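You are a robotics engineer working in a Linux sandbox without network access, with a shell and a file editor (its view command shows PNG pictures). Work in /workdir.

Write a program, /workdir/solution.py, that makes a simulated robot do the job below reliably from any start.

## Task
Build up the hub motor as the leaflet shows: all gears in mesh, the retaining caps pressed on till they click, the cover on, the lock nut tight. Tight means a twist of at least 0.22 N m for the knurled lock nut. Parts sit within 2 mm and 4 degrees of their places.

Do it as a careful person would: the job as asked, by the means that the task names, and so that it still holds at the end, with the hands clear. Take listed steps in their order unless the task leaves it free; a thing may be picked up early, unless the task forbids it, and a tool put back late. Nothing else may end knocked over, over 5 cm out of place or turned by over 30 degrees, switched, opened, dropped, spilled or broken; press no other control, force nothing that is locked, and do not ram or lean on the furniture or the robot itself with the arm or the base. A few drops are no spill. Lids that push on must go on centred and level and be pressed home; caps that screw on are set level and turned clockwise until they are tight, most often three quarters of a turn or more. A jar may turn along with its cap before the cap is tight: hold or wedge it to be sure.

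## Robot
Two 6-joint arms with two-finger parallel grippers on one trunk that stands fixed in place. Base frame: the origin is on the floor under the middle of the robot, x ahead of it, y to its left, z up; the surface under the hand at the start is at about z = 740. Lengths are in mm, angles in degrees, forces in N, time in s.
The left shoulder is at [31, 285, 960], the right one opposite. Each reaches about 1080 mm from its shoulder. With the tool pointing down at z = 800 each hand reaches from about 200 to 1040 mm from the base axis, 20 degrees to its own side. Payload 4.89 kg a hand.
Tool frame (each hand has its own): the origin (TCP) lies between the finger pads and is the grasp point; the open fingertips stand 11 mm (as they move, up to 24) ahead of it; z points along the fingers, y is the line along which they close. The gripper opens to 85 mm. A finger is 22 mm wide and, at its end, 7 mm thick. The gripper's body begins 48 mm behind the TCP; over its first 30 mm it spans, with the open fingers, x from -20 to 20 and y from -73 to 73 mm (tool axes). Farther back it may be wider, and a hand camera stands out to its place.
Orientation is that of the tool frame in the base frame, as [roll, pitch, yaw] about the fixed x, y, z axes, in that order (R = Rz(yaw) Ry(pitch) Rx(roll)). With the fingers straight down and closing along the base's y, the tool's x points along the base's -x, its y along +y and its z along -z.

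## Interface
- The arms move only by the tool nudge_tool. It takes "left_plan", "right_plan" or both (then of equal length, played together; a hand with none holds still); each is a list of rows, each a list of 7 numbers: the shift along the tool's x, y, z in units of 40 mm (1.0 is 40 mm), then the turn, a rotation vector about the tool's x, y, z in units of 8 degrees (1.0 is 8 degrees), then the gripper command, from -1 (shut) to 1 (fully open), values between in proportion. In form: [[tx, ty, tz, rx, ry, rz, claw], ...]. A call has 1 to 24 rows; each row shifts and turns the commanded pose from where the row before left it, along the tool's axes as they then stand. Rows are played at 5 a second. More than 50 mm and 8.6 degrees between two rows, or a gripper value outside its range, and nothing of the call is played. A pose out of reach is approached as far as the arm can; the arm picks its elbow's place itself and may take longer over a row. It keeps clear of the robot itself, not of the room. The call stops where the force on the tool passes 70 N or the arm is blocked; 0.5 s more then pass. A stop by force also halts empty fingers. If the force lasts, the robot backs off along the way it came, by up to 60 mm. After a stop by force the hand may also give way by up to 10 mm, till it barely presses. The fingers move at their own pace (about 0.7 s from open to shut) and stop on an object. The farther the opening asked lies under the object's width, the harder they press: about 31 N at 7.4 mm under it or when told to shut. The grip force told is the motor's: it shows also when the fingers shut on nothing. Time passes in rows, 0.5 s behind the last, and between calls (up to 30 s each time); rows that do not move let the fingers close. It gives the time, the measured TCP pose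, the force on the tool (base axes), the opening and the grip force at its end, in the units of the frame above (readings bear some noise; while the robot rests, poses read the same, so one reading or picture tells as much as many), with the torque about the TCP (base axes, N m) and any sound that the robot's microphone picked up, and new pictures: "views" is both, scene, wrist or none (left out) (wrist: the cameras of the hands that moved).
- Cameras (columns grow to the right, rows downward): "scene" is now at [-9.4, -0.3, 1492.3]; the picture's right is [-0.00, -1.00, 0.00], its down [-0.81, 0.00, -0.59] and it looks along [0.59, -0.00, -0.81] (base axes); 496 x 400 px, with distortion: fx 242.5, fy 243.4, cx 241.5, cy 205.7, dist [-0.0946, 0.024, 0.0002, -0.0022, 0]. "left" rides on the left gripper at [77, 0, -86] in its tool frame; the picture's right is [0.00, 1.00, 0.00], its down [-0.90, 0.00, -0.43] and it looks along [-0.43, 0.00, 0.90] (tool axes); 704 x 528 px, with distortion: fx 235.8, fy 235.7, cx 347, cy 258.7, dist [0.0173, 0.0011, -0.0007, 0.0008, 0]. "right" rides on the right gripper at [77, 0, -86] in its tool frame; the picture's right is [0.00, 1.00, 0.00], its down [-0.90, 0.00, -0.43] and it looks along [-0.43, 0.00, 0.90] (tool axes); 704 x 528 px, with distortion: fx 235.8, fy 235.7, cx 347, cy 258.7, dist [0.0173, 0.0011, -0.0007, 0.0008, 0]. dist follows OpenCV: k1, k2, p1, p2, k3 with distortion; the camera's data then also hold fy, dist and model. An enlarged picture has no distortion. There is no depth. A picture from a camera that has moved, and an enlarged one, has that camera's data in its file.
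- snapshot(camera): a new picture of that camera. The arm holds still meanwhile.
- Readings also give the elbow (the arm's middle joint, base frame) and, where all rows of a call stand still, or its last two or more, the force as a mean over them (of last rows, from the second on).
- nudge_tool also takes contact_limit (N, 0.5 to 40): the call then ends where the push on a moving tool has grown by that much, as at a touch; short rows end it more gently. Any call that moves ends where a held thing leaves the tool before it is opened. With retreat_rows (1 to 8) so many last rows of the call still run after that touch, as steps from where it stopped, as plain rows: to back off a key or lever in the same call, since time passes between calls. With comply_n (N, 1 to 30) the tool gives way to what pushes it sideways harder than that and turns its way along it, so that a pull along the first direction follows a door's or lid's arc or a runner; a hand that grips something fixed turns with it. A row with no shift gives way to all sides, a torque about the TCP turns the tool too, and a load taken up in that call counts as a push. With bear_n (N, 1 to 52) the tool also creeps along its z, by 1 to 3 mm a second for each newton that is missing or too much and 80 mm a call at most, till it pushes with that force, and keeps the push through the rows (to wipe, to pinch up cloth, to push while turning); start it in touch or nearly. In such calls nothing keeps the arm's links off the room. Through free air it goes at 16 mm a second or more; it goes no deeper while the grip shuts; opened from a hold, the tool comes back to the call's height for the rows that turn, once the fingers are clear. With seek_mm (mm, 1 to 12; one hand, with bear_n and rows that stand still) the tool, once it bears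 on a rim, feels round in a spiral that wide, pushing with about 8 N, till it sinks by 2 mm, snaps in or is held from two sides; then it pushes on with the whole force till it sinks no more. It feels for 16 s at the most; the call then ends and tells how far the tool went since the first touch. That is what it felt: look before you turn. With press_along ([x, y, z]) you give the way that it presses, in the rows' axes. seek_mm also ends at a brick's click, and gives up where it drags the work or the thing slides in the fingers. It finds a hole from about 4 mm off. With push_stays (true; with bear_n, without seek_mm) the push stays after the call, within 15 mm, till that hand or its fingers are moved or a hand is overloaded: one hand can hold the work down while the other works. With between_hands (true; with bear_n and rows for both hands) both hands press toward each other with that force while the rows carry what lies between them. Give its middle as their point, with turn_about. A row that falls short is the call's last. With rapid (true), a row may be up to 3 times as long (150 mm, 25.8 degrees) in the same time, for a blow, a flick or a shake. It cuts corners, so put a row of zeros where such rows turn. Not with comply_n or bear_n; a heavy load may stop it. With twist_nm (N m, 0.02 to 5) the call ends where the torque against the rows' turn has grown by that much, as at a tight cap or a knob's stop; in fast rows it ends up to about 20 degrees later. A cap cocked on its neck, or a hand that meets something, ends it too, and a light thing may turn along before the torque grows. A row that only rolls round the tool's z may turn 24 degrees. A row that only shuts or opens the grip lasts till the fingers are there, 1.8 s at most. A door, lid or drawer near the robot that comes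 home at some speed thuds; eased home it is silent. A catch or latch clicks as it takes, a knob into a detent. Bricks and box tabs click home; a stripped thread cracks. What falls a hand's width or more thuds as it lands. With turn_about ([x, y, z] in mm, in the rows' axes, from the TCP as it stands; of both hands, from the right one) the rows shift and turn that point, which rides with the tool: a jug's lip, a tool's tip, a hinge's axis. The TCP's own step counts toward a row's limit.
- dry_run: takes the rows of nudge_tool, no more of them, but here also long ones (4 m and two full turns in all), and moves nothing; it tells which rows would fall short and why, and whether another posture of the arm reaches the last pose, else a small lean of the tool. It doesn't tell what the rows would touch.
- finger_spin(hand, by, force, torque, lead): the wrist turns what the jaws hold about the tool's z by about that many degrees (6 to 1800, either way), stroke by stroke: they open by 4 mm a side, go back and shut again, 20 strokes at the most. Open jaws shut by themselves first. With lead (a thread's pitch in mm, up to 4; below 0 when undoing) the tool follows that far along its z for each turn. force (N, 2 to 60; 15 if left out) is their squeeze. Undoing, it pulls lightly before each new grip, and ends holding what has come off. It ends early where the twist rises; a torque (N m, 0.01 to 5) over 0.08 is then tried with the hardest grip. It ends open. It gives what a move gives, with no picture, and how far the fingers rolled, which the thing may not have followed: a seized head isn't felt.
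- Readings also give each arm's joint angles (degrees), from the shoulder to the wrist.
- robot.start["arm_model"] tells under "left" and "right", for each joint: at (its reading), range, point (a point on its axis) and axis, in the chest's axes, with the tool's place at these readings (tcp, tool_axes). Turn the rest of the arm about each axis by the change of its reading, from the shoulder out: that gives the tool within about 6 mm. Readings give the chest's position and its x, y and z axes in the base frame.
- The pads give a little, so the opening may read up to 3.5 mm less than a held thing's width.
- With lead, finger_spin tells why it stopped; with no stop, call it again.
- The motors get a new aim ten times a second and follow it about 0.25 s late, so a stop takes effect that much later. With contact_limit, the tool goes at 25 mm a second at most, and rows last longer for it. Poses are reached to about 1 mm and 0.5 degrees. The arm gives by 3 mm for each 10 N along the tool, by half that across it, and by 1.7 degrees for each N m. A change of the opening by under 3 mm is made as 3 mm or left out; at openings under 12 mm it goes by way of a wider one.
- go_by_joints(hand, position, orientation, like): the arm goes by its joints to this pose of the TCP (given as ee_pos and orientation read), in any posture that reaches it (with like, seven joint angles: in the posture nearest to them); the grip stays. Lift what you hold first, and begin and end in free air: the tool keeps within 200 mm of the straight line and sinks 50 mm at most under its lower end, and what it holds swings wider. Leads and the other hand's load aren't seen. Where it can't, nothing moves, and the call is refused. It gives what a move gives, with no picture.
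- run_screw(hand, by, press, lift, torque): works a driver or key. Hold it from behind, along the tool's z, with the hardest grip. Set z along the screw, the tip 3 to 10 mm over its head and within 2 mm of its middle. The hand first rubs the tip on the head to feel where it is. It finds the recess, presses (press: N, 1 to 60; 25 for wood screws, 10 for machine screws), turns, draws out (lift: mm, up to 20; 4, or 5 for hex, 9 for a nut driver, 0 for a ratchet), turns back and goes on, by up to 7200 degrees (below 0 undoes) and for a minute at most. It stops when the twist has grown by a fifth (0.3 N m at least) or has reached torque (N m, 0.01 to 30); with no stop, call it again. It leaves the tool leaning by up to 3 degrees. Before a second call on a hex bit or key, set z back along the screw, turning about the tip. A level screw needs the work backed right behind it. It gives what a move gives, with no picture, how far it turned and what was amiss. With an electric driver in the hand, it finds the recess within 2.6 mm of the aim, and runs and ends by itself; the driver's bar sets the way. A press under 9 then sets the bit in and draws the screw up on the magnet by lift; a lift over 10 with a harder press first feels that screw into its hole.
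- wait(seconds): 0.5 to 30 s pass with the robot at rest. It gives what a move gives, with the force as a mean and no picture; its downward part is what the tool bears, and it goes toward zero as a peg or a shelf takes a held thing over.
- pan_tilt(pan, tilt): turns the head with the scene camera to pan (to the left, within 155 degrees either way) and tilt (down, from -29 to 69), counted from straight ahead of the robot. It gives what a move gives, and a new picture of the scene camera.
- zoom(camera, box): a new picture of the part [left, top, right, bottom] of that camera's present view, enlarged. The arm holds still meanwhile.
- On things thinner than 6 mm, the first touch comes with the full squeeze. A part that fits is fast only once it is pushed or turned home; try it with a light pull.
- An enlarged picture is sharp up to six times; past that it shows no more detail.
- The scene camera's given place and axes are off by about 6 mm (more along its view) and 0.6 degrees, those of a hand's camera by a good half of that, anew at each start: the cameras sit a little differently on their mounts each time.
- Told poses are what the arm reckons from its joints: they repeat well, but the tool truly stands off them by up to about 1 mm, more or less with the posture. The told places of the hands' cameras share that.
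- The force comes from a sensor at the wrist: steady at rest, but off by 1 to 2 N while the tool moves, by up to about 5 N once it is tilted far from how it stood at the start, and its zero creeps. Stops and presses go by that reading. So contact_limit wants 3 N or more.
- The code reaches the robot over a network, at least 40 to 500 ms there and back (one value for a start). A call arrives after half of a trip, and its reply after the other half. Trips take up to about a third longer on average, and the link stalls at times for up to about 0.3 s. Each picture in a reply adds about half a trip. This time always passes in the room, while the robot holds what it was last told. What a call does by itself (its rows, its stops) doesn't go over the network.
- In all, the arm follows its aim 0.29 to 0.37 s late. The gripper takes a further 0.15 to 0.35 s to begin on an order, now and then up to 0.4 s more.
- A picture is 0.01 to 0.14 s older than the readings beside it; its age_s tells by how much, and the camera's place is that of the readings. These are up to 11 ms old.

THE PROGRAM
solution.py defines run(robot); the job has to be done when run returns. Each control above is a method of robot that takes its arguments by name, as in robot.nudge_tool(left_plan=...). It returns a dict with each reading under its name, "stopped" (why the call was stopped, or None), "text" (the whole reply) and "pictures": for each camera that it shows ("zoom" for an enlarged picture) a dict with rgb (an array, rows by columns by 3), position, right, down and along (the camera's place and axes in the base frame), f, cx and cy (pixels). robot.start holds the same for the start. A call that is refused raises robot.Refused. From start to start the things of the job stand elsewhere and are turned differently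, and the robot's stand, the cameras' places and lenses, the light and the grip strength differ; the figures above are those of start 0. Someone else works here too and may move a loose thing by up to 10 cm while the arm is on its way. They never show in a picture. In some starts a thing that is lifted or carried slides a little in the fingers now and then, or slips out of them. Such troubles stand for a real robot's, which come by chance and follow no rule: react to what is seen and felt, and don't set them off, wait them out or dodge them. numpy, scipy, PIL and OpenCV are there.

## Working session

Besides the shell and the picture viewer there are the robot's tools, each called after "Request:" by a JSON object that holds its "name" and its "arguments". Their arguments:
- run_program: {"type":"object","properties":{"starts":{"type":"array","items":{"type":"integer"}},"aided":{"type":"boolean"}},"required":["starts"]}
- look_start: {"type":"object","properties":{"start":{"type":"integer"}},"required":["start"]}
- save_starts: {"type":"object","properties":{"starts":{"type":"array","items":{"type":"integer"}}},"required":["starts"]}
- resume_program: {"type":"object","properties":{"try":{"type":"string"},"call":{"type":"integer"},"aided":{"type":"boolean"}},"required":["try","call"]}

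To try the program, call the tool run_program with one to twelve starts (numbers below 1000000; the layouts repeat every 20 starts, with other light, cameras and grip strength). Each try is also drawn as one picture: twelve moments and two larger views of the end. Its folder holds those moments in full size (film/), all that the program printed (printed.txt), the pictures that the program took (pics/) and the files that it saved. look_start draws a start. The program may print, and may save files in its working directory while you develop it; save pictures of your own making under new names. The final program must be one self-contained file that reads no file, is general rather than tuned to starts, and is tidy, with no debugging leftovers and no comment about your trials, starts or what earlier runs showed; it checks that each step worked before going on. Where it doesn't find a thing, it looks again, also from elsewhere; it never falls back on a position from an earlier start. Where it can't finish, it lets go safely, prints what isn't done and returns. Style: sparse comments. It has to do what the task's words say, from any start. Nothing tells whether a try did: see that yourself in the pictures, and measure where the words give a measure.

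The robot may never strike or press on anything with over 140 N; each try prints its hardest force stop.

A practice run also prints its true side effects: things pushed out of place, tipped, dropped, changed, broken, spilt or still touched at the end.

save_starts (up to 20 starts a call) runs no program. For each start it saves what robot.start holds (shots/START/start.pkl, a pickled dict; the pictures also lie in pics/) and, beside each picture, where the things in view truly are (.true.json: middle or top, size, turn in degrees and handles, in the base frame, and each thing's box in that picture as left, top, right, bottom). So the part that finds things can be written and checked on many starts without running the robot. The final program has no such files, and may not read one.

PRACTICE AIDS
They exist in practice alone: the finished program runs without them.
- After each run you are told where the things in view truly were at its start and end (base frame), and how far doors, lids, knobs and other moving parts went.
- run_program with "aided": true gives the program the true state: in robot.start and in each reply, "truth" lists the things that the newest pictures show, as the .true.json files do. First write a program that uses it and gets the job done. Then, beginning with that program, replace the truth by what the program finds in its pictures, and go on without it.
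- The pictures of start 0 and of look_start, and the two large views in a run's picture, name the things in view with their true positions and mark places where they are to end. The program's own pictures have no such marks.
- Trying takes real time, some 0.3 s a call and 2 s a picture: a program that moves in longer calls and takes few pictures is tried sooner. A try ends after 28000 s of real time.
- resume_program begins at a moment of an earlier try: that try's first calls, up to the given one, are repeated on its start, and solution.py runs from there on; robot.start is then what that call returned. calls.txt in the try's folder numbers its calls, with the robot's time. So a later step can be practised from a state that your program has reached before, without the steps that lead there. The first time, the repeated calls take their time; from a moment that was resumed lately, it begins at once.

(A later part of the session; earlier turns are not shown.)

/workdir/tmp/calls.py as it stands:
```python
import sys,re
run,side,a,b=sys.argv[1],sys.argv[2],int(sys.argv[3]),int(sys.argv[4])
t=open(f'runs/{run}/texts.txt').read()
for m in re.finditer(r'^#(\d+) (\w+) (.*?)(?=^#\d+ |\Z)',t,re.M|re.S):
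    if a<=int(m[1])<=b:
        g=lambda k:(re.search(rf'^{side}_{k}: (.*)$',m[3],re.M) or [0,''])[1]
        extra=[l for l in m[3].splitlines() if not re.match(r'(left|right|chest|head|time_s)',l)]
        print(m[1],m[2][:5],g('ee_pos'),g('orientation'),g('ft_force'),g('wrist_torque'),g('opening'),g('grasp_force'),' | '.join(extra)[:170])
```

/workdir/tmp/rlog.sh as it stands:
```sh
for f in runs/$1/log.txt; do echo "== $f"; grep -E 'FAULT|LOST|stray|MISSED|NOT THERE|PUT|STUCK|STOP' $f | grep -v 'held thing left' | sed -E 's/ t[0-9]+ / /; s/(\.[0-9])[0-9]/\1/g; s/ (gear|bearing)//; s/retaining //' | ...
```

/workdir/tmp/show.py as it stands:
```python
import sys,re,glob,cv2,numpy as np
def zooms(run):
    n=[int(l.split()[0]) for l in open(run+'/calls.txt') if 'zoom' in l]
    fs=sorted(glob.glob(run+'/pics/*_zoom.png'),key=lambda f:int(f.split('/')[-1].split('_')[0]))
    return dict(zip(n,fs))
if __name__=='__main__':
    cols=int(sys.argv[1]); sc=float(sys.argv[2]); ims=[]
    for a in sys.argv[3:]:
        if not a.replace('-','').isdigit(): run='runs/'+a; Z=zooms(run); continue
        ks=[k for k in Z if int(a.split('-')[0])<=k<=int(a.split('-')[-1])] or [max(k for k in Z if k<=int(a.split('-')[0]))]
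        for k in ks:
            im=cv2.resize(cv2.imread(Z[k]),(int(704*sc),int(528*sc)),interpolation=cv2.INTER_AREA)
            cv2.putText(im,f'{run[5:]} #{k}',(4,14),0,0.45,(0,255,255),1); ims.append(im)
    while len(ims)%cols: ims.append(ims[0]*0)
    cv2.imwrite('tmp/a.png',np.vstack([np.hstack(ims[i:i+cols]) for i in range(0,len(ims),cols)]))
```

Request:
{"name": "run_program", "arguments": {"starts": [132,133,134,135,136,137,138,139,140,141,142,143]}}

```text
start 132: the program ran to its end; ended at 1829 s after 852 calls; force stops 0; side effects: none; picture: runs/030_start132/film.png
truly, at the start (base frame, mm): ring gear middle [591.0, 220.0, 746.0], turned -90.0 degrees; sun gear middle [449.0, 165.0, 749.0], turned 105.0 degrees; ball bearing middle [592.0, -227.0, 746.0], turned -14.0 degrees; planet gear middle [690.0, -45.0, 747.0], turned -156.0 degrees; ball bearing middle [727.0, -162.0, 746.0], turned -126.0 degrees; planet gear middle [485.0, -36.0, 747.0], turned 115.0 degrees; ball bearing middle [591.0, -143.0, 746.0], turned 149.0 degrees; planet gear middle [584.0, -83.0, 747.0], turned 139.0 degrees; side cover middle [743.0, 236.0, 760.0], turned -102.0 degrees; retaining cap middle [783.0, -252.0, 744.0], turned -23.0 degrees; retaining cap middle [655.0, -203.0, 744.0], turned -167.0 degrees; retaining cap middle [651.0, -264.0, 744.0], turned -49.0 degrees; knurled lock nut middle [749.0, 56.0, 746.0], turned -168.0 degrees
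truly, at the end (base frame, mm): ring gear middle [606.0, 50.0, 808.0], turned -110.0 degrees; sun gear middle [606.0, 50.0, 811.0], turned 101.0 degrees; ball bearing middle [590.0, 23.0, 808.0], turned -15.0 degrees; planet gear middle [637.0, 50.0, 809.0], turned 81.0 degrees; ball bearing middle [637.0, 50.0, 808.0], turned -129.0 degrees; planet gear middle [590.0, 78.0, 809.0], turned 67.0 degrees; ball bearing middle [590.0, 78.0, 808.0], turned 147.0 degrees; planet gear middle [590.0, 23.0, 809.0], turned 141.0 degrees; side cover middle [607.0, 50.0, 825.0], turned -102.0 degrees; retaining cap middle [590.0, 23.0, 821.0], turned -21.0 degrees; retaining cap middle [638.0, 50.0, 821.0], turned 158.0 degrees; retaining cap middle [590.0, 77.0, 821.0], turned -49.0 degrees; knurled lock nut middle [606.0, 50.0, 852.0], turned 167.0 degrees; battery cell middle [591.0, -670.0, 781.0], turned -90.0 degrees; battery cell middle [641.0, -670.0, 781.0], turned -90.0 degrees; battery cell middle [591.0, -720.0, 781.0], turned -90.0 degrees
The hub motor is built up.

start 133: the program ran to its end; ended at 1247 s after 640 calls; force stops 0; side effects: none; picture: runs/030_start133/film.png
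truly, at the start (base frame, mm): ring gear middle [608.0, 195.0, 746.0], turned 142.0 degrees; sun gear middle [524.0, -11.0, 749.0], turned 3.0 degrees; ball bearing middle [562.0, -254.0, 746.0], turned -20.0 degrees; planet gear middle [575.0, -180.0, 747.0], turned 62.0 degrees; ball bearing middle [722.0, -406.0, 746.0], turned 113.0 degrees; planet gear middle [642.0, -226.0, 747.0], turned -27.0 degrees; ball bearing middle [713.0, -203.0, 746.0], turned 110.0 degrees; planet gear middle [721.0, -344.0, 747.0], turned 76.0 degrees; side cover middle [774.0, 229.0, 760.0], turned -7.0 degrees; retaining cap middle [667.0, 83.0, 744.0], turned 75.0 degrees; retaining cap middle [777.0, -34.0, 744.0], turned 117.0 degrees; retaining cap middle [783.0, -409.0, 744.0], turned 135.0 degrees; knurled lock nut middle [748.0, 81.0, 746.0], turned 96.0 degrees; leaflet middle [931.0, -98.0, 873.0], turned -87.0 degrees
truly, at the end (base frame, mm): ring gear middle [656.0, -50.0, 808.0], turned 141.0 degrees; sun gear middle [656.0, -50.0, 811.0], turned -1.0 degrees; ball bearing middle [687.0, -50.0, 808.0], turned -23.0 degrees; planet gear middle [641.0, -23.0, 809.0], turned 67.0 degrees; ball bearing middle [640.0, -77.0, 808.0], turned 123.0 degrees; planet gear middle [687.0, -50.0, 809.0], turned -23.0 degrees; ball bearing middle [640.0, -23.0, 808.0], turned 111.0 degrees; planet gear middle [640.0, -77.0, 809.0], turned 82.0 degrees; side cover middle [656.0, -50.0, 825.0], turned -7.0 degrees; retaining cap middle [640.0, -22.0, 821.0], turned 75.0 degrees; retaining cap middle [688.0, -50.0, 821.0], turned 86.0 degrees; retaining cap middle [640.0, -77.0, 821.0], turned 136.0 degrees; knurled lock nut middle [656.0, -50.0, 852.0], turned 79.0 degrees
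The hub motor is built up.

start 134: the program ran to its end; ended at 1234 s after 643 calls; force stops 0; side effects: none; picture: runs/030_start134/film.png
truly, at the start (base frame, mm): ring gear middle [378.0, 120.0, 746.0], turned 141.0 degrees; sun gear middle [541.0, 343.0, 749.0], turned 63.0 degrees; ball bearing middle [538.0, -336.0, 746.0], turned -20.0 degrees; planet gear middle [686.0, -37.0, 747.0], turned -136.0 degrees; ball bearing middle [643.0, -334.0, 746.0], turned 159.0 degrees; planet gear middle [656.0, -175.0, 747.0], turned 136.0 degrees; ball bearing middle [724.0, -222.0, 746.0], turned -41.0 degrees; planet gear middle [462.0, -139.0, 747.0], turned -142.0 degrees; side cover middle [657.0, 184.0, 760.0], turned -83.0 degrees; retaining cap middle [607.0, -280.0, 744.0], turned 93.0 degrees; retaining cap middle [351.0, -92.0, 744.0], turned -78.0 degrees; retaining cap middle [528.0, -184.0, 744.0], turned 159.0 degrees; knurled lock nut middle [647.0, 365.0, 746.0], turned -42.0 degrees
truly, at the end (base frame, mm): ring gear middle [556.0, 0.0, 808.0], turned 142.0 degrees; sun gear middle [556.0, 0.0, 811.0], turned 61.0 degrees; ball bearing middle [540.0, 27.0, 808.0], turned -23.0 degrees; planet gear middle [587.0, 0.0, 809.0], turned -144.0 degrees; ball bearing middle [540.0, -27.0, 808.0], turned 159.0 degrees; planet gear middle [540.0, -28.0, 809.0], turned 142.0 degrees; ball bearing middle [587.0, 0.0, 808.0], turned -45.0 degrees; planet gear middle [540.0, 27.0, 809.0], turned -143.0 degrees; side cover middle [556.0, 0.0, 825.0], turned -83.0 degrees; retaining cap middle [540.0, -27.0, 821.0], turned 93.0 degrees; retaining cap middle [540.0, 27.0, 821.0], turned -75.0 degrees; retaining cap middle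 [588.0, 0.0, 821.0], turned 160.0 degrees; knurled lock nut middle [556.0, 0.0, 852.0], turned -64.0 degrees; battery cell middle [541.0, -720.0, 781.0], turned -90.0 degrees; battery cell middle [591.0, -720.0, 781.0], turned -90.0 degrees; battery cell middle [541.0, -770.0, 781.0], turned -90.0 degrees
The hub motor is built up.

start 135: the program ran to its end; ended at 1266 s after 639 calls; force stops 0; side effects: none; picture: runs/030_start135/film.png
truly, at the start (base frame, mm): ring gear middle [605.0, 427.0, 746.0], turned -175.0 degrees; sun gear middle [502.0, 306.0, 749.0], turned -13.0 degrees; ball bearing middle [655.0, -248.0, 746.0], turned -136.0 degrees; planet gear middle [809.0, -27.0, 747.0], turned -2.0 degrees; ball bearing middle [811.0, -115.0, 746.0], turned 20.0 degrees; planet gear middle [695.0, -105.0, 747.0], turned 32.0 degrees; ball bearing middle [854.0, -255.0, 746.0], turned -28.0 degrees; planet gear middle [607.0, -311.0, 747.0], turned -76.0 degrees; side cover middle [750.0, 274.0, 760.0], turned 83.0 degrees; retaining cap middle [757.0, -114.0, 744.0], turned 79.0 degrees; retaining cap middle [500.0, -182.0, 744.0], turned -34.0 degrees; retaining cap middle [777.0, 117.0, 744.0], turned 74.0 degrees; knurled lock nut middle [648.0, 163.0, 746.0], turned 51.0 degrees
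truly, at the end (base frame, mm): ring gear middle [656.0, 50.0, 808.0], turned -174.0 degrees; sun gear middle [656.0, 50.0, 811.0], turned -18.0 degrees; ball bearing middle [640.0, 77.0, 808.0], turned -141.0 degrees; planet gear middle [687.0, 50.0, 809.0], turned -9.0 degrees; ball bearing middle [687.0, 50.0, 808.0], turned 23.0 degrees; planet gear middle [640.0, 77.0, 809.0], turned 22.0 degrees; ball bearing middle [640.0, 23.0, 808.0], turned -26.0 degrees; planet gear middle [641.0, 23.0, 809.0], turned -83.0 degrees; side cover middle [656.0, 50.0, 825.0], turned 83.0 degrees; retaining cap middle [640.0, 77.0, 821.0], turned 79.0 degrees; retaining cap middle [640.0, 23.0, 821.0], turned -36.0 degrees; retaining cap middle [688.0, 50.0, 821.0], turned 74.0 degrees; knurled lock nut middle [656.0, 50.0, 852.0], turned 114.0 degrees; battery cell middle [641.0, -670.0, 781.0], turned -90.0 degrees; battery cell middle [691.0, -670.0, 781.0], turned -90.0 degrees; battery cell middle [641.0, -720.0, 781.0], turned -90.0 degrees
The hub motor is built up.

start 136: the program ran to its end; ended at 1212 s after 455 calls; force stops 0; side effects: none; picture: runs/030_start136/film.png
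truly, at the start (base frame, mm): ring gear middle [423.0, 61.0, 746.0], turned 122.0 degrees; sun gear middle [386.0, 190.0, 749.0], turned 39.0 degrees; ball bearing middle [377.0, -323.0, 746.0], turned 108.0 degrees; planet gear middle [495.0, -374.0, 747.0], turned -62.0 degrees; ball bearing middle [405.0, -257.0, 746.0], turned -143.0 degrees; planet gear middle [398.0, -66.0, 747.0], turned 81.0 degrees; ball bearing middle [616.0, -300.0, 746.0], turned 131.0 degrees; planet gear middle [722.0, -58.0, 747.0], turned 121.0 degrees; side cover middle [693.0, 54.0, 760.0], turned -91.0 degrees; retaining cap middle [393.0, -162.0, 744.0], turned -64.0 degrees; retaining cap middle [695.0, -326.0, 744.0], turned 88.0 degrees; retaining cap middle [522.0, -179.0, 744.0], turned -98.0 degrees; knurled lock nut middle [651.0, 216.0, 746.0], turned 35.0 degrees
truly, at the end (base frame, mm): ring gear middle [556.0, -50.0, 808.0], turned 141.0 degrees; sun gear middle [556.0, -50.0, 811.0], turned 40.0 degrees; ball bearing middle [289.0, -366.0, 746.0], turned 111.0 degrees; planet gear middle [495.0, -374.0, 747.0], turned -62.0 degrees; ball bearing middle [540.0, -23.0, 808.0], turned -140.0 degrees; planet gear middle [398.0, -66.0, 747.0], turned 81.0 degrees; ball bearing middle [588.0, -50.0, 808.0], turned 133.0 degrees; planet gear middle [722.0, -58.0, 747.0], turned 121.0 degrees; side cover middle [693.0, 54.0, 760.0], turned -91.0 degrees; retaining cap middle [393.0, -162.0, 744.0], turned -64.0 degrees; retaining cap middle [695.0, -326.0, 744.0], turned 88.0 degrees; retaining cap middle [522.0, -179.0, 744.0], turned -98.0 degrees; knurled lock nut middle [651.0, 216.0, 746.0], turned 35.0 degrees; battery cell middle [541.0, -770.0, 781.0], turned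 -90.0 degrees; battery cell middle [591.0, -770.0, 781.0], turned -90.0 degrees
Not finished: no ball bearing was found that could be picked up. Still to be fitted: ball bearing, planet gear, planet gear, planet gear, retaining cap, retaining cap, retaining cap, side cover, lock nut.

start 137: the program ran to its end; ended at 1409 s after 697 calls; force stops 0; side effects: none; picture: runs/030_start137/film.png
truly, at the start (base frame, mm): ring gear middle [499.0, 127.0, 746.0], turned 176.0 degrees; sun gear middle [541.0, 390.0, 749.0], turned 155.0 degrees; ball bearing middle [785.0, -305.0, 746.0], turned -115.0 degrees; planet gear middle [679.0, -283.0, 747.0], turned 99.0 degrees; ball bearing middle [418.0, -69.0, 746.0], turned 152.0 degrees; planet gear middle [595.0, -257.0, 747.0], turned -41.0 degrees; ball bearing middle [673.0, -149.0, 746.0], turned -179.0 degrees; planet gear middle [586.0, -140.0, 747.0], turned -82.0 degrees; side cover middle [689.0, 175.0, 760.0], turned -87.0 degrees; retaining cap middle [489.0, -103.0, 744.0], turned -179.0 degrees; retaining cap middle [723.0, 33.0, 744.0], turned 28.0 degrees; retaining cap middle [356.0, -116.0, 744.0], turned -158.0 degrees; knurled lock nut middle [602.0, 340.0, 746.0], turned 158.0 degrees; leaflet middle [872.0, -47.0, 873.0], turned -90.0 degrees
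truly, at the end (base frame, mm): ring gear middle [556.0, 0.0, 808.0], turned 109.0 degrees; sun gear middle [556.0, 0.0, 811.0], turned 161.0 degrees; ball bearing middle [540.0, 27.0, 808.0], turned -141.0 degrees; planet gear middle [540.0, -27.0, 809.0], turned 96.0 degrees; ball bearing middle [588.0, 0.0, 808.0], turned 154.0 degrees; planet gear middle [541.0, 28.0, 809.0], turned -38.0 degrees; ball bearing middle [540.0, -27.0, 808.0], turned 177.0 degrees; planet gear middle [588.0, 0.0, 809.0], turned -54.0 degrees; side cover middle [555.0, 0.0, 825.0], turned -87.0 degrees; retaining cap middle [540.0, 27.0, 821.0], turned -141.0 degrees; retaining cap middle [587.0, 0.0, 821.0], turned 29.0 degrees; retaining cap middle [540.0, -27.0, 821.0], turned -156.0 degrees; knurled lock nut middle [556.0, 0.0, 852.0], turned 78.0 degrees; battery cell middle [541.0, -720.0, 781.0], turned -90.0 degrees; battery cell middle [591.0, -720.0, 781.0], turned -90.0 degrees; battery cell middle [541.0, -770.0, 781.0], turned -90.0 degrees
The hub motor is built up.

start 138: the program ran to its end; ended at 1346 s after 695 calls; force stops 0; side effects: none; picture: runs/030_start138/film.png
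truly, at the start (base frame, mm): ring gear middle [529.0, 431.0, 746.0], turned -68.0 degrees; sun gear middle [701.0, 73.0, 749.0], turned -75.0 degrees; ball bearing middle [606.0, -177.0, 746.0], turned -27.0 degrees; planet gear middle [690.0, -35.0, 747.0], turned -33.0 degrees; ball bearing middle [739.0, -205.0, 746.0], turned 69.0 degrees; planet gear middle [383.0, 23.0, 747.0], turned 142.0 degrees; ball bearing middle [585.0, -311.0, 746.0], turned 63.0 degrees; planet gear middle [613.0, -115.0, 747.0], turned 90.0 degrees; side cover middle [653.0, 219.0, 760.0], turned -97.0 degrees; retaining cap middle [513.0, 166.0, 744.0], turned -20.0 degrees; retaining cap middle [494.0, -122.0, 744.0], turned -9.0 degrees; retaining cap middle [499.0, -195.0, 744.0], turned -57.0 degrees; knurled lock nut middle [533.0, 215.0, 746.0], turned 8.0 degrees; leaflet middle [876.0, 4.0, 873.0], turned -91.0 degrees
truly, at the end (base frame, mm): ring gear middle [556.0, 50.0, 808.0], turned -71.0 degrees; sun gear middle [556.0, 50.0, 811.0], turned -81.0 degrees; ball bearing middle [540.0, 23.0, 808.0], turned -23.0 degrees; planet gear middle [588.0, 50.0, 809.0], turned -38.0 degrees; ball bearing middle [588.0, 50.0, 808.0], turned 67.0 degrees; planet gear middle [540.0, 77.0, 809.0], turned 143.0 degrees; ball bearing middle [540.0, 77.0, 808.0], turned 61.0 degrees; planet gear middle [540.0, 23.0, 809.0], turned 98.0 degrees; side cover middle [556.0, 50.0, 825.0], turned -98.0 degrees; retaining cap middle [587.0, 50.0, 822.0], turned 55.0 degrees; retaining cap middle [540.0, 77.0, 821.0], turned -7.0 degrees; retaining cap middle [540.0, 23.0, 821.0], turned -61.0 degrees; knurled lock nut middle [556.0, 50.0, 852.0], turned -11.0 degrees; battery cell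 middle [541.0, -670.0, 781.0], turned -90.0 degrees; battery cell middle [591.0, -670.0, 781.0], turned -90.0 degrees; battery cell middle [541.0, -720.0, 781.0], turned -90.0 degrees
The hub motor is built up.

start 139: the program ran to its end; ended at 1301 s after 655 calls; force stops 0; side effects: none; picture: runs/030_start139/film.png
truly, at the start (base frame, mm): ring gear middle [432.0, 185.0, 746.0], turned -107.0 degrees; sun gear middle [565.0, 338.0, 749.0], turned 153.0 degrees; ball bearing middle [556.0, -189.0, 746.0], turned -47.0 degrees; planet gear middle [779.0, 25.0, 747.0], turned 153.0 degrees; ball bearing middle [633.0, -60.0, 746.0], turned -73.0 degrees; planet gear middle [589.0, 147.0, 747.0], turned -100.0 degrees; ball bearing middle [659.0, -167.0, 746.0], turned -108.0 degrees; planet gear middle [716.0, -40.0, 747.0], turned -102.0 degrees; side cover middle [730.0, 218.0, 760.0], turned -87.0 degrees; retaining cap middle [735.0, -269.0, 744.0], turned 155.0 degrees; retaining cap middle [685.0, -283.0, 744.0], turned 155.0 degrees; retaining cap middle [786.0, -117.0, 744.0], turned -49.0 degrees; knurled lock nut middle [601.0, 216.0, 746.0], turned 39.0 degrees
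truly, at the end (base frame, mm): ring gear middle [606.0, 50.0, 808.0], turned -109.0 degrees; sun gear middle [606.0, 50.0, 811.0], turned 159.0 degrees; ball bearing middle [637.0, 50.0, 808.0], turned -45.0 degrees; planet gear middle [590.0, 23.0, 809.0], turned 173.0 degrees; ball bearing middle [590.0, 23.0, 808.0], turned -103.0 degrees; planet gear middle [590.0, 77.0, 809.0], turned -67.0 degrees; ball bearing middle [590.0, 77.0, 808.0], turned -105.0 degrees; planet gear middle [638.0, 50.0, 809.0], turned -97.0 degrees; side cover middle [606.0, 50.0, 825.0], turned -87.0 degrees; retaining cap middle [590.0, 23.0, 821.0], turned 155.0 degrees; retaining cap middle [590.0, 77.0, 821.0], turned 114.0 degrees; retaining cap middle [638.0, 50.0, 821.0], turned -49.0 degrees; knurled lock nut middle [606.0, 50.0, 852.0], turned 25.0 degrees; battery cell middle [591.0, -670.0, 781.0], turned -90.0 degrees; battery cell middle [641.0, -670.0, 781.0], turned -90.0 degrees; battery cell middle [591.0, -720.0, 781.0], turned -90.0 degrees
The hub motor is built up.

start 140: the program ran to its end; ended at 1362 s after 681 calls; force stops 0; side effects: none; picture: runs/030_start140/film.png
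truly, at the start (base frame, mm): ring gear middle [424.0, 107.0, 746.0], turned -1.0 degrees; sun gear middle [438.0, 304.0, 749.0], turned 56.0 degrees; ball bearing middle [674.0, 48.0, 746.0], turned 105.0 degrees; planet gear middle [661.0, -352.0, 747.0], turned -86.0 degrees; ball bearing middle [431.0, 14.0, 746.0], turned -29.0 degrees; planet gear middle [722.0, -102.0, 747.0], turned -79.0 degrees; ball bearing middle [417.0, -95.0, 746.0], turned 53.0 degrees; planet gear middle [696.0, -30.0, 747.0], turned 156.0 degrees; side cover middle [690.0, 166.0, 760.0], turned -89.0 degrees; retaining cap middle [499.0, -309.0, 744.0], turned 130.0 degrees; retaining cap middle [563.0, -135.0, 744.0], turned -41.0 degrees; retaining cap middle [698.0, -267.0, 744.0], turned -16.0 degrees; knurled lock nut middle [460.0, 384.0, 746.0], turned 40.0 degrees
truly, at the end (base frame, mm): ring gear middle [556.0, 0.0, 808.0], turned 50.0 degrees; sun gear middle [556.0, 0.0, 811.0], turned 57.0 degrees; ball bearing middle [540.0, -27.0, 808.0], turned 140.0 degrees; planet gear middle [540.0, -27.0, 809.0], turned -81.0 degrees; ball bearing middle [587.0, 0.0, 808.0], turned -28.0 degrees; planet gear middle [541.0, 27.0, 809.0], turned -80.0 degrees; ball bearing middle [540.0, 27.0, 808.0], turned 57.0 degrees; planet gear middle [587.0, 0.0, 809.0], turned 159.0 degrees; side cover middle [557.0, 0.0, 825.0], turned -89.0 degrees; retaining cap middle [540.0, 27.0, 821.0], turned 131.0 degrees; retaining cap middle [588.0, 0.0, 821.0], turned -128.0 degrees; retaining cap middle [540.0, -27.0, 821.0], turned -17.0 degrees; knurled lock nut middle [556.0, 0.0, 852.0], turned 13.0 degrees; battery cell middle [541.0, -720.0, 781.0], turned -90.0 degrees; battery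 cell middle [591.0, -720.0, 781.0], turned -90.0 degrees; battery cell middle [541.0, -770.0, 781.0], turned -90.0 degrees
The hub motor is built up.

start 141: the program ran to its end; ended at 1613 s after 692 calls; force stops 0; side effects: none; picture: runs/030_start141/film.png
truly, at the start (base frame, mm): ring gear middle [479.0, 21.0, 746.0], turned -107.0 degrees; sun gear middle [601.0, 221.0, 749.0], turned 173.0 degrees; ball bearing middle [723.0, -218.0, 746.0], turned -124.0 degrees; planet gear middle [799.0, 5.0, 747.0], turned 97.0 degrees; ball bearing middle [717.0, -290.0, 746.0], turned 143.0 degrees; planet gear middle [786.0, -232.0, 747.0], turned 57.0 degrees; ball bearing middle [768.0, -386.0, 746.0], turned 19.0 degrees; planet gear middle [542.0, -203.0, 747.0], turned -110.0 degrees; side cover middle [767.0, 163.0, 760.0], turned -68.0 degrees; retaining cap middle [481.0, -274.0, 744.0], turned 79.0 degrees; retaining cap middle [497.0, -383.0, 744.0], turned -157.0 degrees; retaining cap middle [782.0, -66.0, 744.0], turned -27.0 degrees; knurled lock nut middle [666.0, 307.0, 746.0], turned -170.0 degrees
truly, at the end (base frame, mm): ring gear middle [656.0, -51.0, 808.0], turned -108.0 degrees; sun gear middle [656.0, -50.0, 811.0], turned 175.0 degrees; ball bearing middle [640.0, -23.0, 808.0], turned -123.0 degrees; planet gear middle [688.0, -50.0, 809.0], turned 99.0 degrees; ball bearing middle [640.0, -77.0, 808.0], turned 147.0 degrees; planet gear middle [640.0, -78.0, 809.0], turned 57.0 degrees; ball bearing middle [688.0, -50.0, 808.0], turned 20.0 degrees; planet gear middle [640.0, -23.0, 809.0], turned -109.0 degrees; side cover middle [656.0, -50.0, 825.0], turned -67.0 degrees; retaining cap middle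 [640.0, -23.0, 821.0], turned 77.0 degrees; retaining cap middle [640.0, -77.0, 821.0], turned -152.0 degrees; retaining cap middle [688.0, -50.0, 821.0], turned 4.0 degrees; knurled lock nut middle [656.0, -50.0, 852.0], turned 167.0 degrees
The hub motor is built up.

start 142: the program ran to its end; ended at 1271 s after 640 calls; force stops 0; side effects: none; picture: runs/030_start142/film.png
truly, at the start (base frame, mm): ring gear middle [454.0, 121.0, 746.0], turned 80.0 degrees; sun gear middle [709.0, 40.0, 749.0], turned 143.0 degrees; ball bearing middle [502.0, -344.0, 746.0], turned 32.0 degrees; planet gear middle [373.0, -151.0, 747.0], turned -4.0 degrees; ball bearing middle [681.0, -39.0, 746.0], turned -68.0 degrees; planet gear middle [473.0, -277.0, 747.0], turned 89.0 degrees; ball bearing middle [496.0, -141.0, 746.0], turned -16.0 degrees; planet gear middle [590.0, -158.0, 747.0], turned 26.0 degrees; side cover middle [746.0, 298.0, 760.0], turned -143.0 degrees; retaining cap middle [653.0, -237.0, 744.0], turned 48.0 degrees; retaining cap middle [650.0, -136.0, 744.0], turned -108.0 degrees; retaining cap middle [697.0, -298.0, 744.0], turned -142.0 degrees; knurled lock nut middle [358.0, 244.0, 746.0], turned 20.0 degrees; leaflet middle [880.0, -59.0, 873.0], turned -89.0 degrees
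truly, at the end (base frame, mm): ring gear middle [555.0, 0.0, 808.0], turned 114.0 degrees; sun gear middle [556.0, 0.0, 811.0], turned 142.0 degrees; ball bearing middle [540.0, -27.0, 808.0], turned 34.0 degrees; planet gear middle [540.0, 27.0, 809.0], turned -8.0 degrees; ball bearing middle [540.0, 27.0, 808.0], turned -89.0 degrees; planet gear middle [540.0, -27.0, 809.0], turned 83.0 degrees; ball bearing middle [587.0, 0.0, 808.0], turned -14.0 degrees; planet gear middle [588.0, 0.0, 809.0], turned 22.0 degrees; side cover middle [556.0, 0.0, 825.0], turned -143.0 degrees; retaining cap middle [540.0, 27.0, 821.0], turned 48.0 degrees; retaining cap middle [587.0, 0.0, 821.0], turned -107.0 degrees; retaining cap middle [540.0, -27.0, 821.0], turned -142.0 degrees; knurled lock nut middle [556.0, 0.0, 852.0], turned -11.0 degrees; battery cell middle [541.0, -720.0, 781.0], turned -90.0 degrees; battery cell middle [591.0, -720.0, 781.0], turned -90.0 degrees; battery cell middle [541.0, -770.0, 781.0], turned -90.0 degrees
The hub motor is built up.

start 143: the program ran to its end; ended at 1463 s after 646 calls; force stops 0; side effects: none; picture: runs/030_start143/film.png
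truly, at the start (base frame, mm): ring gear middle [549.0, 60.0, 746.0], turned -100.0 degrees; sun gear middle [654.0, 198.0, 749.0], turned -77.0 degrees; ball bearing middle [366.0, -86.0, 746.0], turned -148.0 degrees; planet gear middle [428.0, -31.0, 747.0], turned -67.0 degrees; ball bearing middle [515.0, -468.0, 746.0], turned -25.0 degrees; planet gear middle [680.0, -438.0, 747.0], turned -152.0 degrees; ball bearing middle [680.0, -131.0, 746.0], turned 91.0 degrees; planet gear middle [648.0, -231.0, 747.0], turned -71.0 degrees; side cover middle [375.0, 143.0, 760.0], turned -19.0 degrees; retaining cap middle [682.0, 22.0, 744.0], turned -150.0 degrees; retaining cap middle [393.0, -301.0, 744.0], turned 31.0 degrees; retaining cap middle [455.0, -223.0, 744.0], turned 20.0 degrees; knurled lock nut middle [676.0, 96.0, 746.0], turned 103.0 degrees; leaflet middle [878.0, -150.0, 873.0], turned -90.0 degrees
truly, at the end (base frame, mm): ring gear middle [556.0, -100.0, 808.0], turned -121.0 degrees; sun gear middle [556.0, -100.0, 811.0], turned -78.0 degrees; planet gear middle [540.0, -73.0, 809.0], turned -84.0 degrees; ball bearing middle [588.0, -100.0, 808.0], turned 81.0 degrees; planet gear middle [588.0, -100.0, 809.0], turned -69.0 degrees; side cover middle [557.0, -100.0, 825.0], turned -19.0 degrees; retaining cap middle [588.0, -100.0, 821.0], turned -150.0 degrees; knurled lock nut middle [556.0, -100.0, 852.0], turned 86.0 degrees
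The hub motor is built up.
```

```bash
cd /workdir; grep -E 'survey|hover|MISS|stray|LOST' runs/030_start136/log.txt | sed -E 's/\.0+([],])/\1/g' | cut -c1-210 | sed -n '1,4p;13,50p'; bash tmp/rlog.sh '030_start13[278]' 12; bash tmp/rlog.sh '030_start14[01]' 12
```

```text
#24 t45 survey left [425.65 150.46 1059.86] [('pla', [398, -65], 0.98), ('sun', [387, 189], 0.9), ('rin', [423, 62], 0.88), ('loc', [649, 215], 0.86), ('unk', [488, 17], 0.36)]
#26 t49 survey left [677.05 151.01 1060.64] [('pla', [722, -58], 0.97), ('loc', [652, 216], 0.96), ('sid', [692, 56], 0.94)]
#50 t97 survey right [424.54 -249.15 1059.52] [('pla', [493, -374], 0.97), ('pla', [397, -67], 0.96), ('ret', [518, -180], 0.95), ('ret', [392, -164], 0.93), ('bal', [615, -300], 0.92), ('bal', [405, -258], 0.6
#52 t102 survey right [675.64 -250.79 1059.92] [('ret', [522, -181], 0.97), ('pla', [722, -58], 0.97), ('ret', [692, -325], 0.96), ('bal', [614, -300], 0.62), ('unk', [617, -118], 0.36)]
#187 t350 hover ball bearing -60.10 [0.22 0.28 0] 0.85
#222 t409 survey right [377.56 -324.80 929.74] [('ret', [391, -165], 0.96), ('pla', [495, -375], 0.94), ('bal', [376, -324], 0.69)]
#226 t417 hover ball bearing 59.90 [-4.50 3.50 0] 0.00
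#231 t426 survey right [376.61 -323.71 929.60] [('ret', [392, -165], 0.96), ('pla', [494, -374], 0.93), ('bal', [289, -366], 0.66)]
#234 t430 survey right [288.40 -367.25 929.60] [('bal', [288, -366], 0.66), ('pla', [176, -301], 0.36)]
#238 t437 hover ball bearing 59.90 [0.21 -0.60 0] 0.73
#243 t446 MISSED ball bearing 36.00 [-0.60 0.50 74.33]
#248 t454 survey right [287.63 -366.56 929.44] [('bal', [289, -367], 0.69), ('pla', [178, -294], 0.35)]
#252 t462 hover ball bearing 109.90 [0.12 -0.06 0] 0.71
#257 t476 MISSED ball bearing 36.00 [0.79 -0.08 73.93]
#262 t485 survey right [288.52 -366.40 929.15] [('bal', [289, -366], 0.73)]
#266 t491 hover ball bearing 9.90 [0.27 -0.06 0] 0.78
#271 t504 MISSED ball bearing 36.00 [-0.09 0.16 72.83]
#276 t511 survey right [288.69 -366.59 929.12] [('bal', [289, -367], 0.72)]
#280 t520 hover ball bearing 134.90 [0.22 -0.09 0] 0.73
#285 t532 MISSED ball bearing 36.00 [0.09 -0.62 73.33]
#296 t559 stray ball bearing [-266.82 -316.32] [-266.62 -316.25 -57.25] [0.02 0.01 1] 0.75 None
#296 t559 stray grasp -2.48 [288.89 -366.53 770.82] -165.31 0 1.26
#304 t606 stray grip [0.01 -0.37 67.38] 29.60 [0.10 -0.10 0.40]
#316 t629 stray ball bearing [-266.82 -316.32] [-266.70 -316.15 -57.67] [0.02 -0.01 1] 0.74 None
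#316 t629 stray grasp -2.34 [288.81 -366.41 770.40] -29.29 0 -1.30
#323 t671 stray grip [0.39 0.11 70.30] 29.20 [-0.10 -0.10 0.80]
#335 t696 stray ball bearing [-266.82 -316.32] [-267.16 -316.18 -57.03] [0.08 0.01 1] 0.74 None
#335 t696 stray grasp -2.41 [288.32 -366.46 771.05] 10.65 0 -4.58
#342 t738 stray grip [-0.12 0.36 69.95] 29.20 [0.30 0.20 0.70]
#354 t765 stray ball bearing [-266.82 -316.32] [-266.18 -314.92 -45.18] [-0.37 -0.76 0.53] 0.35 None
#363 t803 stray ball bearing [-179.21 -273.28] [-251.37 -321.69 -9.09] [0.93 -0.32 0.21] 0.18 None
#372 t843 stray ball bearing [0.00 0] [46.04 18.02 4.37] [0.92 0.39 0.09] 0.36 None
#381 t881 stray ball bearing [60.17 -69.92] [48.36 -0.13 2.91] [-0.99 0.11 0.04] 0.36 None
#390 t921 stray ball bearing [92.86 264.88] [95.03 265.99 -58.65] [0.03 0.03 1] 0.34 None
#399 t962 stray ball bearing [-61.41 -323.44] [-60.95 -323.79 -56.49] [0.01 0.00 1] 0.33 None
#408 t1000 stray ball bearing [135.74 105.38] [140.37 106.24 -28.32] [-0.47 -0.28 0.84] 0.33 None
#417 t1036 stray ball bearing [-163.91 -114.69] [-162.85 -112.27 -54.38] [-0.54 -0.18 0.82] 0.30 None
#426 t1074 stray ball bearing [166.37 -8.01] [234.27 53.80 -12.02] [0.93 0.29 0.24] 0.37 None
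#435 t1112 stray ball bearing [-33.58 -131.17] [14.68 -61.20 3.63] [0.24 -0.97 -0.01] 0.39 None
#444 t1149 stray ball bearing [-157.99 -15.26] [-85.72 -1.63 -53.95] [0.99 -0.03 0.12] 0.35 None
#453 t1189 stray ball bearing [135.17 -274.92] [138.75 -279.81 -51.26] [0.12 0.94 -0.33] 0.30 None
== runs/030_start132/log.txt
#260 stray ball [1.1 0.8] [45.7 -19.0 5.8] [-0.9 0.3 -0.0] 0.3 None
#269 stray ball [-9.3 -275.8] [-14.1 -276.9 -55.5] [0.0 0.0 1.0] 0.7 None
#311 stray ball [1.1 0.8] [-45.9 18.2 5.9] [0.9 -0.3 -0.0] 0.3 None
#320 stray ball [61.6 -68.1] [84.3 -94.9 -55.2] [-0.0 0.0 1.0] 0.3 None
#329 stray ball [-70.8 -57.1] [-121.3 -84.9 -53.8] [0.0 -0.1 0.9] 0.3 None
#338 stray ball [-9.7 -275.8] [-14.3 -276.9 -56.0] [0.0 0.0 1.0] 0.7 None
#381 stray ball [1.1 0.8] [-45.6 18.5 5.5] [0.9 -0.3 -0.0] 0.3 None
#390 stray ball [60.9 -69.6] [84.2 -94.8 -55.3] [-0.0 0.0 1.0] 0.3 None
#399 stray ball [-9.4 -275.6] [-13.9 -277.1 -55.7] [0.0 0.0 1.0] 0.7 None
== runs/030_start137/log.txt
#206 stray ball [157.8 -208.8] [185.3 -246.3 -56.7] [0.0 -0.0 1.0] 0.7 None
#588 stray lock nut [17.4 125.4] [17.5 125.7 -56.0] [-0.0 0.1 0.9] 0.9 None
== runs/030_start138/log.txt
#550 stray side cover [86.6 152.2] [87.6 152.2 -41.6] [-0.0 -0.0 1.0] 0.6 None
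== runs/030_start140/log.txt
#427 stray cap [55.5 -112.4] [41.2 -118.5 -58.6] [-0.0 -0.0 0.9] 0.8 None
== runs/030_start141/log.txt
#242 stray ball [29.3 -120.0] [32.5 -133.3 -54.0] [0.0 -0.0 1.0] 0.7 None
#513 stray cap [-129.7 -268.5] [-146.5 -308.3 -55.8] [-0.0 -0.0 1.0] 0.8 None
```

```bash
cd /workdir; python3 tmp/calls.py 030_start136 right 235 246 | cut -c1-330; grep -A22 '^#241 ' runs/030_start136/texts.txt | grep -E 'right_(joint|elbow)|row|short'; sed -n '/#2[2-9][0-9] /p;/#[34][0-9][0-9] /p' runs/030_start132/log.txt | grep -E 'survey|hover|MISS|stray|LOST' | sed -E 's/\.0+([],])/\1/g' | cut -c1-190 | head -48
```

```text
235 nudge [288.7, -367.0, 929.9] [-179.8, -0.3, 179.9] [-0.1, 0.2, 0.3] [-0.02, -0.02, 0.01] 36.4 0.1 
236 nudge [288.9, -366.0, 930.1] [-179.8, -0.3, -120.1] [0.0, -0.1, 0.2] [0.0, -0.02, 0.01] 36.4 0.2 
237 nudge [288.2, -366.2, 841.0] [-179.9, -0.3, -120.1] [0.4, -0.1, 0.3] [0.0, 0.04, 0.01] 36.4 0.1 
238 zoom       5.97 times; it has an f, cx and cy of its own
239 nudge [288.0, -366.1, 840.9] [-179.8, -0.3, -120.1] [0.2, -0.1, 0.4] [0.0, 0.03, 0.02] 36.4 0.0 
240 nudge [288.0, -366.1, 840.9] [-179.8, -0.3, -120.1] [0.2, -0.1, 0.5] [0.0, 0.02, 0.02] 36.4 0.1 
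241 nudge [288.0, -366.1, 840.9] [-179.8, -0.3, -120.1] [0.1, 0.0, 0.2] [-0.01, 0.01, 0.02] 36.4 0.1 
242 nudge [288.0, -366.1, 840.9] [-179.8, -0.3, -120.1] [0.2, 0.1, 0.4] [-0.04, 0.04, 0.02] 0.0 16.1 
243 nudge [288.0, -366.1, 840.9] [-179.8, -0.3, -120.1] [0.3, -0.1, 0.3] [0.0, 0.05, 0.01] 36.0 0.0 
244 nudge [287.9, -366.3, 929.6] [-179.7, -0.3, -120.1] [-0.1, 0.0, -0.2] [-0.01, -0.04, -0.01] 36.0 0.1 
245 nudge [287.9, -366.4, 929.6] [-179.8, -0.4, 180.0] [0.2, 0.0, -0.1] [-0.02, 0.02, 0.0] 36.0 0.1 
246 nudge [287.9, -366.4, 929.6] [-179.7, 0.1, 179.9] [-0.1, 0.0, 0.0] [-0.02, -0.01, 0.01] 36.0 0.1 
right_joint angles: [-21.2, -30.1, 0.0, 158.8, 128.8, 90.4, -81.0]
right_elbow: [-136.0, -336.0, 1328.0]
right hand out of reach, approached as far as the arm can: row 1 (row 1: the arm would meet the robot's body; short by 3.0 mm and 0.0 degrees)
#222 t363 survey left [477.55 250.25 1060.69] [('unk', [538, 117], 0.38)]
#224 t367 survey left [726.13 250.08 1059.86] [('sid', [742, 235], 0.95), ('loc', [749, 56], 0.9), ('unk', [546, 119], 0.35)]
#227 t373 survey right [476.58 -150.00 1060.15] [('pla', [487, -36], 0.98), ('pla', [584, -84], 0.98), ('ret', [652, -202], 0.92), ('bal', [593, -227], 0.85), ('unk', [539, -17], 0.37)]
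#229 t376 survey right [593.09 -227.13 930.34] [('ret', [653, -203], 0.98), ('ret', [649, -263], 0.97), ('pla', [586, -82], 0.96), ('unk', [597, -228], 0.4)]
#231 t379 survey right [727.02 -149.57 1060.56] [('pla', [691, -45], 0.98), ('loc', [750, 55], 0.97), ('pla', [585, -83], 0.96), ('ret', [656, -202], 0.96), ('ret', [652, -262], 0.96), ('ret
#233 t382 survey right [593.43 -226.60 931.18] [('ret', [648, -263], 0.98), ('ret', [653, -204], 0.97), ('pla', [585, -83], 0.95), ('unk', [597, -225], 0.4)]
#236 t387 survey left [476.99 449.80 1059.61] []
#238 t390 survey left [726.61 451.01 1059.52] [('sid', [742, 237], 0.95)]
#240 t393 survey right [476.86 -349.61 1060.02] [('pla', [586, -83], 0.98), ('ret', [648, -266], 0.92), ('bal', [593, -227], 0.76)]
#242 t396 survey right [592.13 -228.67 928.91] [('ret', [648, -264], 0.97), ('ret', [652, -204], 0.97), ('pla', [585, -82], 0.95), ('unk', [596, -224], 0.4)]
#245 t400 survey right [727.43 -349.31 1059.90] [('ret', [652, -266], 0.95), ('ret', [656, -206], 0.95), ('ret', [781, -253], 0.94), ('bal', [594, -227], 0.53)]
#247 t403 survey right [593.73 -227.88 930.10] [('ret', [649, -263], 0.98), ('ret', [652, -204], 0.97), ('pla', [585, -83], 0.96), ('unk', [597, -225], 0.4)]
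#250 t410 survey left [376.28 51.04 1061.30] [('pla', [485, -36], 0.92)]
#252 t414 survey left [737.01 49.74 1060.13] [('ret', [781, -248], 0.96), ('sid', [742, 233], 0.95), ('ret', [656, -200], 0.95), ('loc', [748, 56], 0.94), ('pla', [583, -84], 0.94), ('pla', 
#260 t432 stray ball bearing [1.13 0.86] [45.75 -19.09 5.80] [-0.92 0.38 -0.07] 0.37 None
#269 t467 stray ball bearing [-9.36 -275.80] [-14.18 -276.95 -55.55] [0.03 0.01 1] 0.74 None
#271 t486 survey right [590.77 -227.19 930.14] [('ret', [648, -263], 0.97), ('ret', [653, -203], 0.97), ('pla', [585, -82], 0.94), ('unk', [597, -226], 0.4)]
#274 t492 survey left [477.57 250.02 1059.97] [('unk', [538, 118], 0.37)]
#276 t495 survey left [726.38 249.98 1058.94] [('sid', [743, 235], 0.95), ('loc', [749, 56], 0.89)]
#279 t501 survey right [476.12 -149.40 1060.01] [('pla', [486, -36], 0.98), ('pla', [585, -83], 0.98), ('ret', [651, -202], 0.9), ('bal', [592, -227], 0.88), ('unk', [539, -17], 0.37)]
#281 t504 survey right [592.83 -227.65 930.13] [('ret', [653, -204], 0.98), ('ret', [649, -263], 0.97), ('pla', [585, -83], 0.96), ('unk', [597, -225], 0.4)]
#283 t507 survey right [726.02 -149.02 1060.21] [('pla', [691, -44], 0.98), ('loc', [750, 55], 0.98), ('pla', [585, -83], 0.97), ('ret', [652, -262], 0.96), ('ret', [656, -203], 0.95), ('ret
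#285 t510 survey right [593.71 -227.02 929.81] [('ret', [652, -203], 0.98), ('ret', [649, -263], 0.97), ('pla', [585, -82], 0.96), ('unk', [596, -225], 0.4)]
#288 t515 survey left [477.00 450.34 1060.22] []
#290 t518 survey left [727.00 450.24 1060.32] [('sid', [742, 236], 0.96)]
#292 t521 survey right [477.24 -349.35 1059.83] [('pla', [585, -83], 0.98), ('ret', [647, -266], 0.92), ('bal', [592, -227], 0.72)]
#294 t524 survey right [592.34 -226.80 930.43] [('ret', [649, -263], 0.98), ('ret', [652, -204], 0.97), ('pla', [585, -82], 0.95), ('unk', [597, -228], 0.4)]
#296 t527 survey right [726.53 -349.58 1059.73] [('ret', [657, -206], 0.95), ('ret', [653, -266], 0.94), ('ret', [782, -253], 0.94), ('bal', [594, -227], 0.53)]
#298 t530 survey right [594.56 -227.89 930.65] [('ret', [648, -263], 0.98), ('ret', [653, -204], 0.97), ('pla', [586, -83], 0.95), ('unk', [597, -225], 0.4)]
#301 t537 survey left [377.28 49.48 1060.71] [('pla', [485, -37], 0.94), ('unk', [536, 108], 0.4), ('unk', [536, -7], 0.4)]
#303 t541 survey left [737.07 50.07 1059.49] [('sid', [742, 234], 0.95), ('loc', [748, 55], 0.95), ('ret', [781, -247], 0.94), ('pla', [583, -84], 0.94), ('ret', [655, -200], 0.94), ('pla', 
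#311 t559 stray ball bearing [1.13 0.86] [-45.97 18.29 5.91] [0.92 -0.39 -0.06] 0.37 None
#320 t592 stray ball bearing [61.69 -68.19] [84.32 -94.98 -55.23] [-0.01 0.08 1] 0.35 None
#329 t627 stray ball bearing [-70.81 -57.19] [-121.34 -84.91 -53.87] [0.08 -0.10 0.99] 0.34 None
#338 t663 stray ball bearing [-9.78 -275.80] [-14.35 -276.92 -56.09] [0.05 0.02 1] 0.74 None
#340 t685 survey right [592.18 -226.83 928.65] [('ret', [648, -263], 0.98), ('ret', [653, -203], 0.97), ('pla', [585, -83], 0.95), ('unk', [597, -228], 0.4)]
#344 t691 survey left [477.76 250.15 1059.95] [('unk', [538, 116], 0.37)]
#346 t695 survey left [726.58 250.92 1059.95] [('sid', [743, 235], 0.94), ('loc', [748, 56], 0.88)]
#349 t701 survey right [477.89 -149.39 1059.64] [('pla', [585, -83], 0.97), ('pla', [487, -36], 0.97), ('ret', [652, -203], 0.9), ('bal', [593, -227], 0.85), ('unk', [539, -18], 0.37)]
#351 t704 survey right [593.49 -227.52 929.84] [('ret', [648, -263], 0.98), ('ret', [653, -204], 0.97), ('pla', [585, -83], 0.96), ('unk', [597, -228], 0.4)]
#353 t707 survey right [725.31 -149.22 1060.55] [('loc', [750, 55], 0.99), ('pla', [585, -83], 0.97), ('pla', [692, -44], 0.97), ('ret', [652, -262], 0.96), ('ret', [782, -250], 0.94), ('ret
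#355 t710 survey right [594.50 -227.09 930.45] [('ret', [653, -203], 0.98), ('ret', [648, -263], 0.97), ('pla', [584, -82], 0.95), ('unk', [597, -225], 0.4)]
#358 t715 survey left [477.79 450.26 1060.17] []
#360 t718 survey left [727.37 450.47 1060.57] [('sid', [742, 237], 0.97)]
#362 t721 survey right [477.02 -349.37 1060.56] [('pla', [586, -83], 0.98), ('ret', [648, -266], 0.93), ('bal', [593, -227], 0.75)]
#364 t724 survey right [592.70 -227.00 930.64] [('ret', [649, -263], 0.98), ('ret', [653, -203], 0.97), ('pla', [585, -82], 0.96), ('unk', [596, -229], 0.4)]
#366 t727 survey right [726.06 -350.31 1059.12] [('ret', [652, -265], 0.95), ('ret', [656, -205], 0.95), ('ret', [781, -253], 0.93), ('bal', [594, -227], 0.59)]
#368 t731 survey right [594.90 -226.50 930.95] [('ret', [649, -263], 0.98), ('ret', [652, -204], 0.97), ('pla', [585, -83], 0.96), ('unk', [597, -225], 0.4)]
```

```bash
cd /workdir; sed -n '/#4[0-2][0-9] /p' runs/030_start132/log.txt | grep -E 'survey|hover|MISS|stray|LOST|grasp' | sed -E 's/\.0+([],])/\1/g' | cut -c1-200 | head; python3 - <<'E'
import sys; sys.path[:0]=['tmp']
from show import zooms
import cv2,numpy as np,re
run='runs/030_start132'; Z=zooms(run)
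ks=[227,229,233]+[k for k in Z if 400<k<412][:3]
ims=[]
for k in ks:
    im=cv2.resize(cv2.imread(Z[k]),(528,396),interpolation=cv2.INTER_AREA); cv2.putText(im,str(k),(4,14),0,0.5,(0,255,255),1); ims.append(im)
while len(ims)%3: ims.append(0*ims[0])
cv2.imwrite('tmp/a.png',np.vstack([np.hstack(ims[i:i+3]) for i in range(0,len(ims),3)]))
E
```

```text
#401 t852 survey right [592.13 -227.05 929.80] [('ret', [648, -263], 0.97), ('ret', [653, -203], 0.97), ('pla', [585, -82], 0.95), ('unk', [597, -225], 0.4)]
#404 t857 survey left [477.40 249.99 1060.27] [('unk', [537, 116], 0.37)]
#406 t860 survey left [726.42 250.73 1059.78] [('sid', [743, 234], 0.95), ('loc', [749, 56], 0.89)]
#409 t867 survey right [478.00 -149.13 1059.57] [('pla', [584, -83], 0.97), ('pla', [487, -37], 0.97), ('ret', [652, -203], 0.92), ('bal', [593, -227], 0.82), ('unk', [539, -18], 0.37)]
#411 t870 survey right [593.01 -227.26 929.89] [('ret', [653, -204], 0.98), ('ret', [648, -262], 0.97), ('pla', [586, -82], 0.95), ('unk', [597, -225], 0.4)]
#413 t872 survey right [726.46 -149.05 1060.41] [('loc', [750, 55], 0.98), ('pla', [691, -44], 0.97), ('pla', [585, -83], 0.97), ('ret', [651, -262], 0.96), ('ret', [656, -202], 0.95), ('ret', [781, -
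#415 t876 survey right [592.75 -227.35 930.52] [('ret', [653, -204], 0.98), ('ret', [649, -262], 0.97), ('pla', [585, -82], 0.96), ('unk', [597, -224], 0.4)]
#418 t880 survey left [476.45 450.52 1061.30] []
#420 t883 survey left [726.53 451.41 1059.79] [('sid', [743, 236], 0.96)]
#422 t886 survey right [476.76 -349.61 1059.34] [('pla', [586, -83], 0.98), ('ret', [648, -266], 0.93), ('bal', [593, -227], 0.77)]
```

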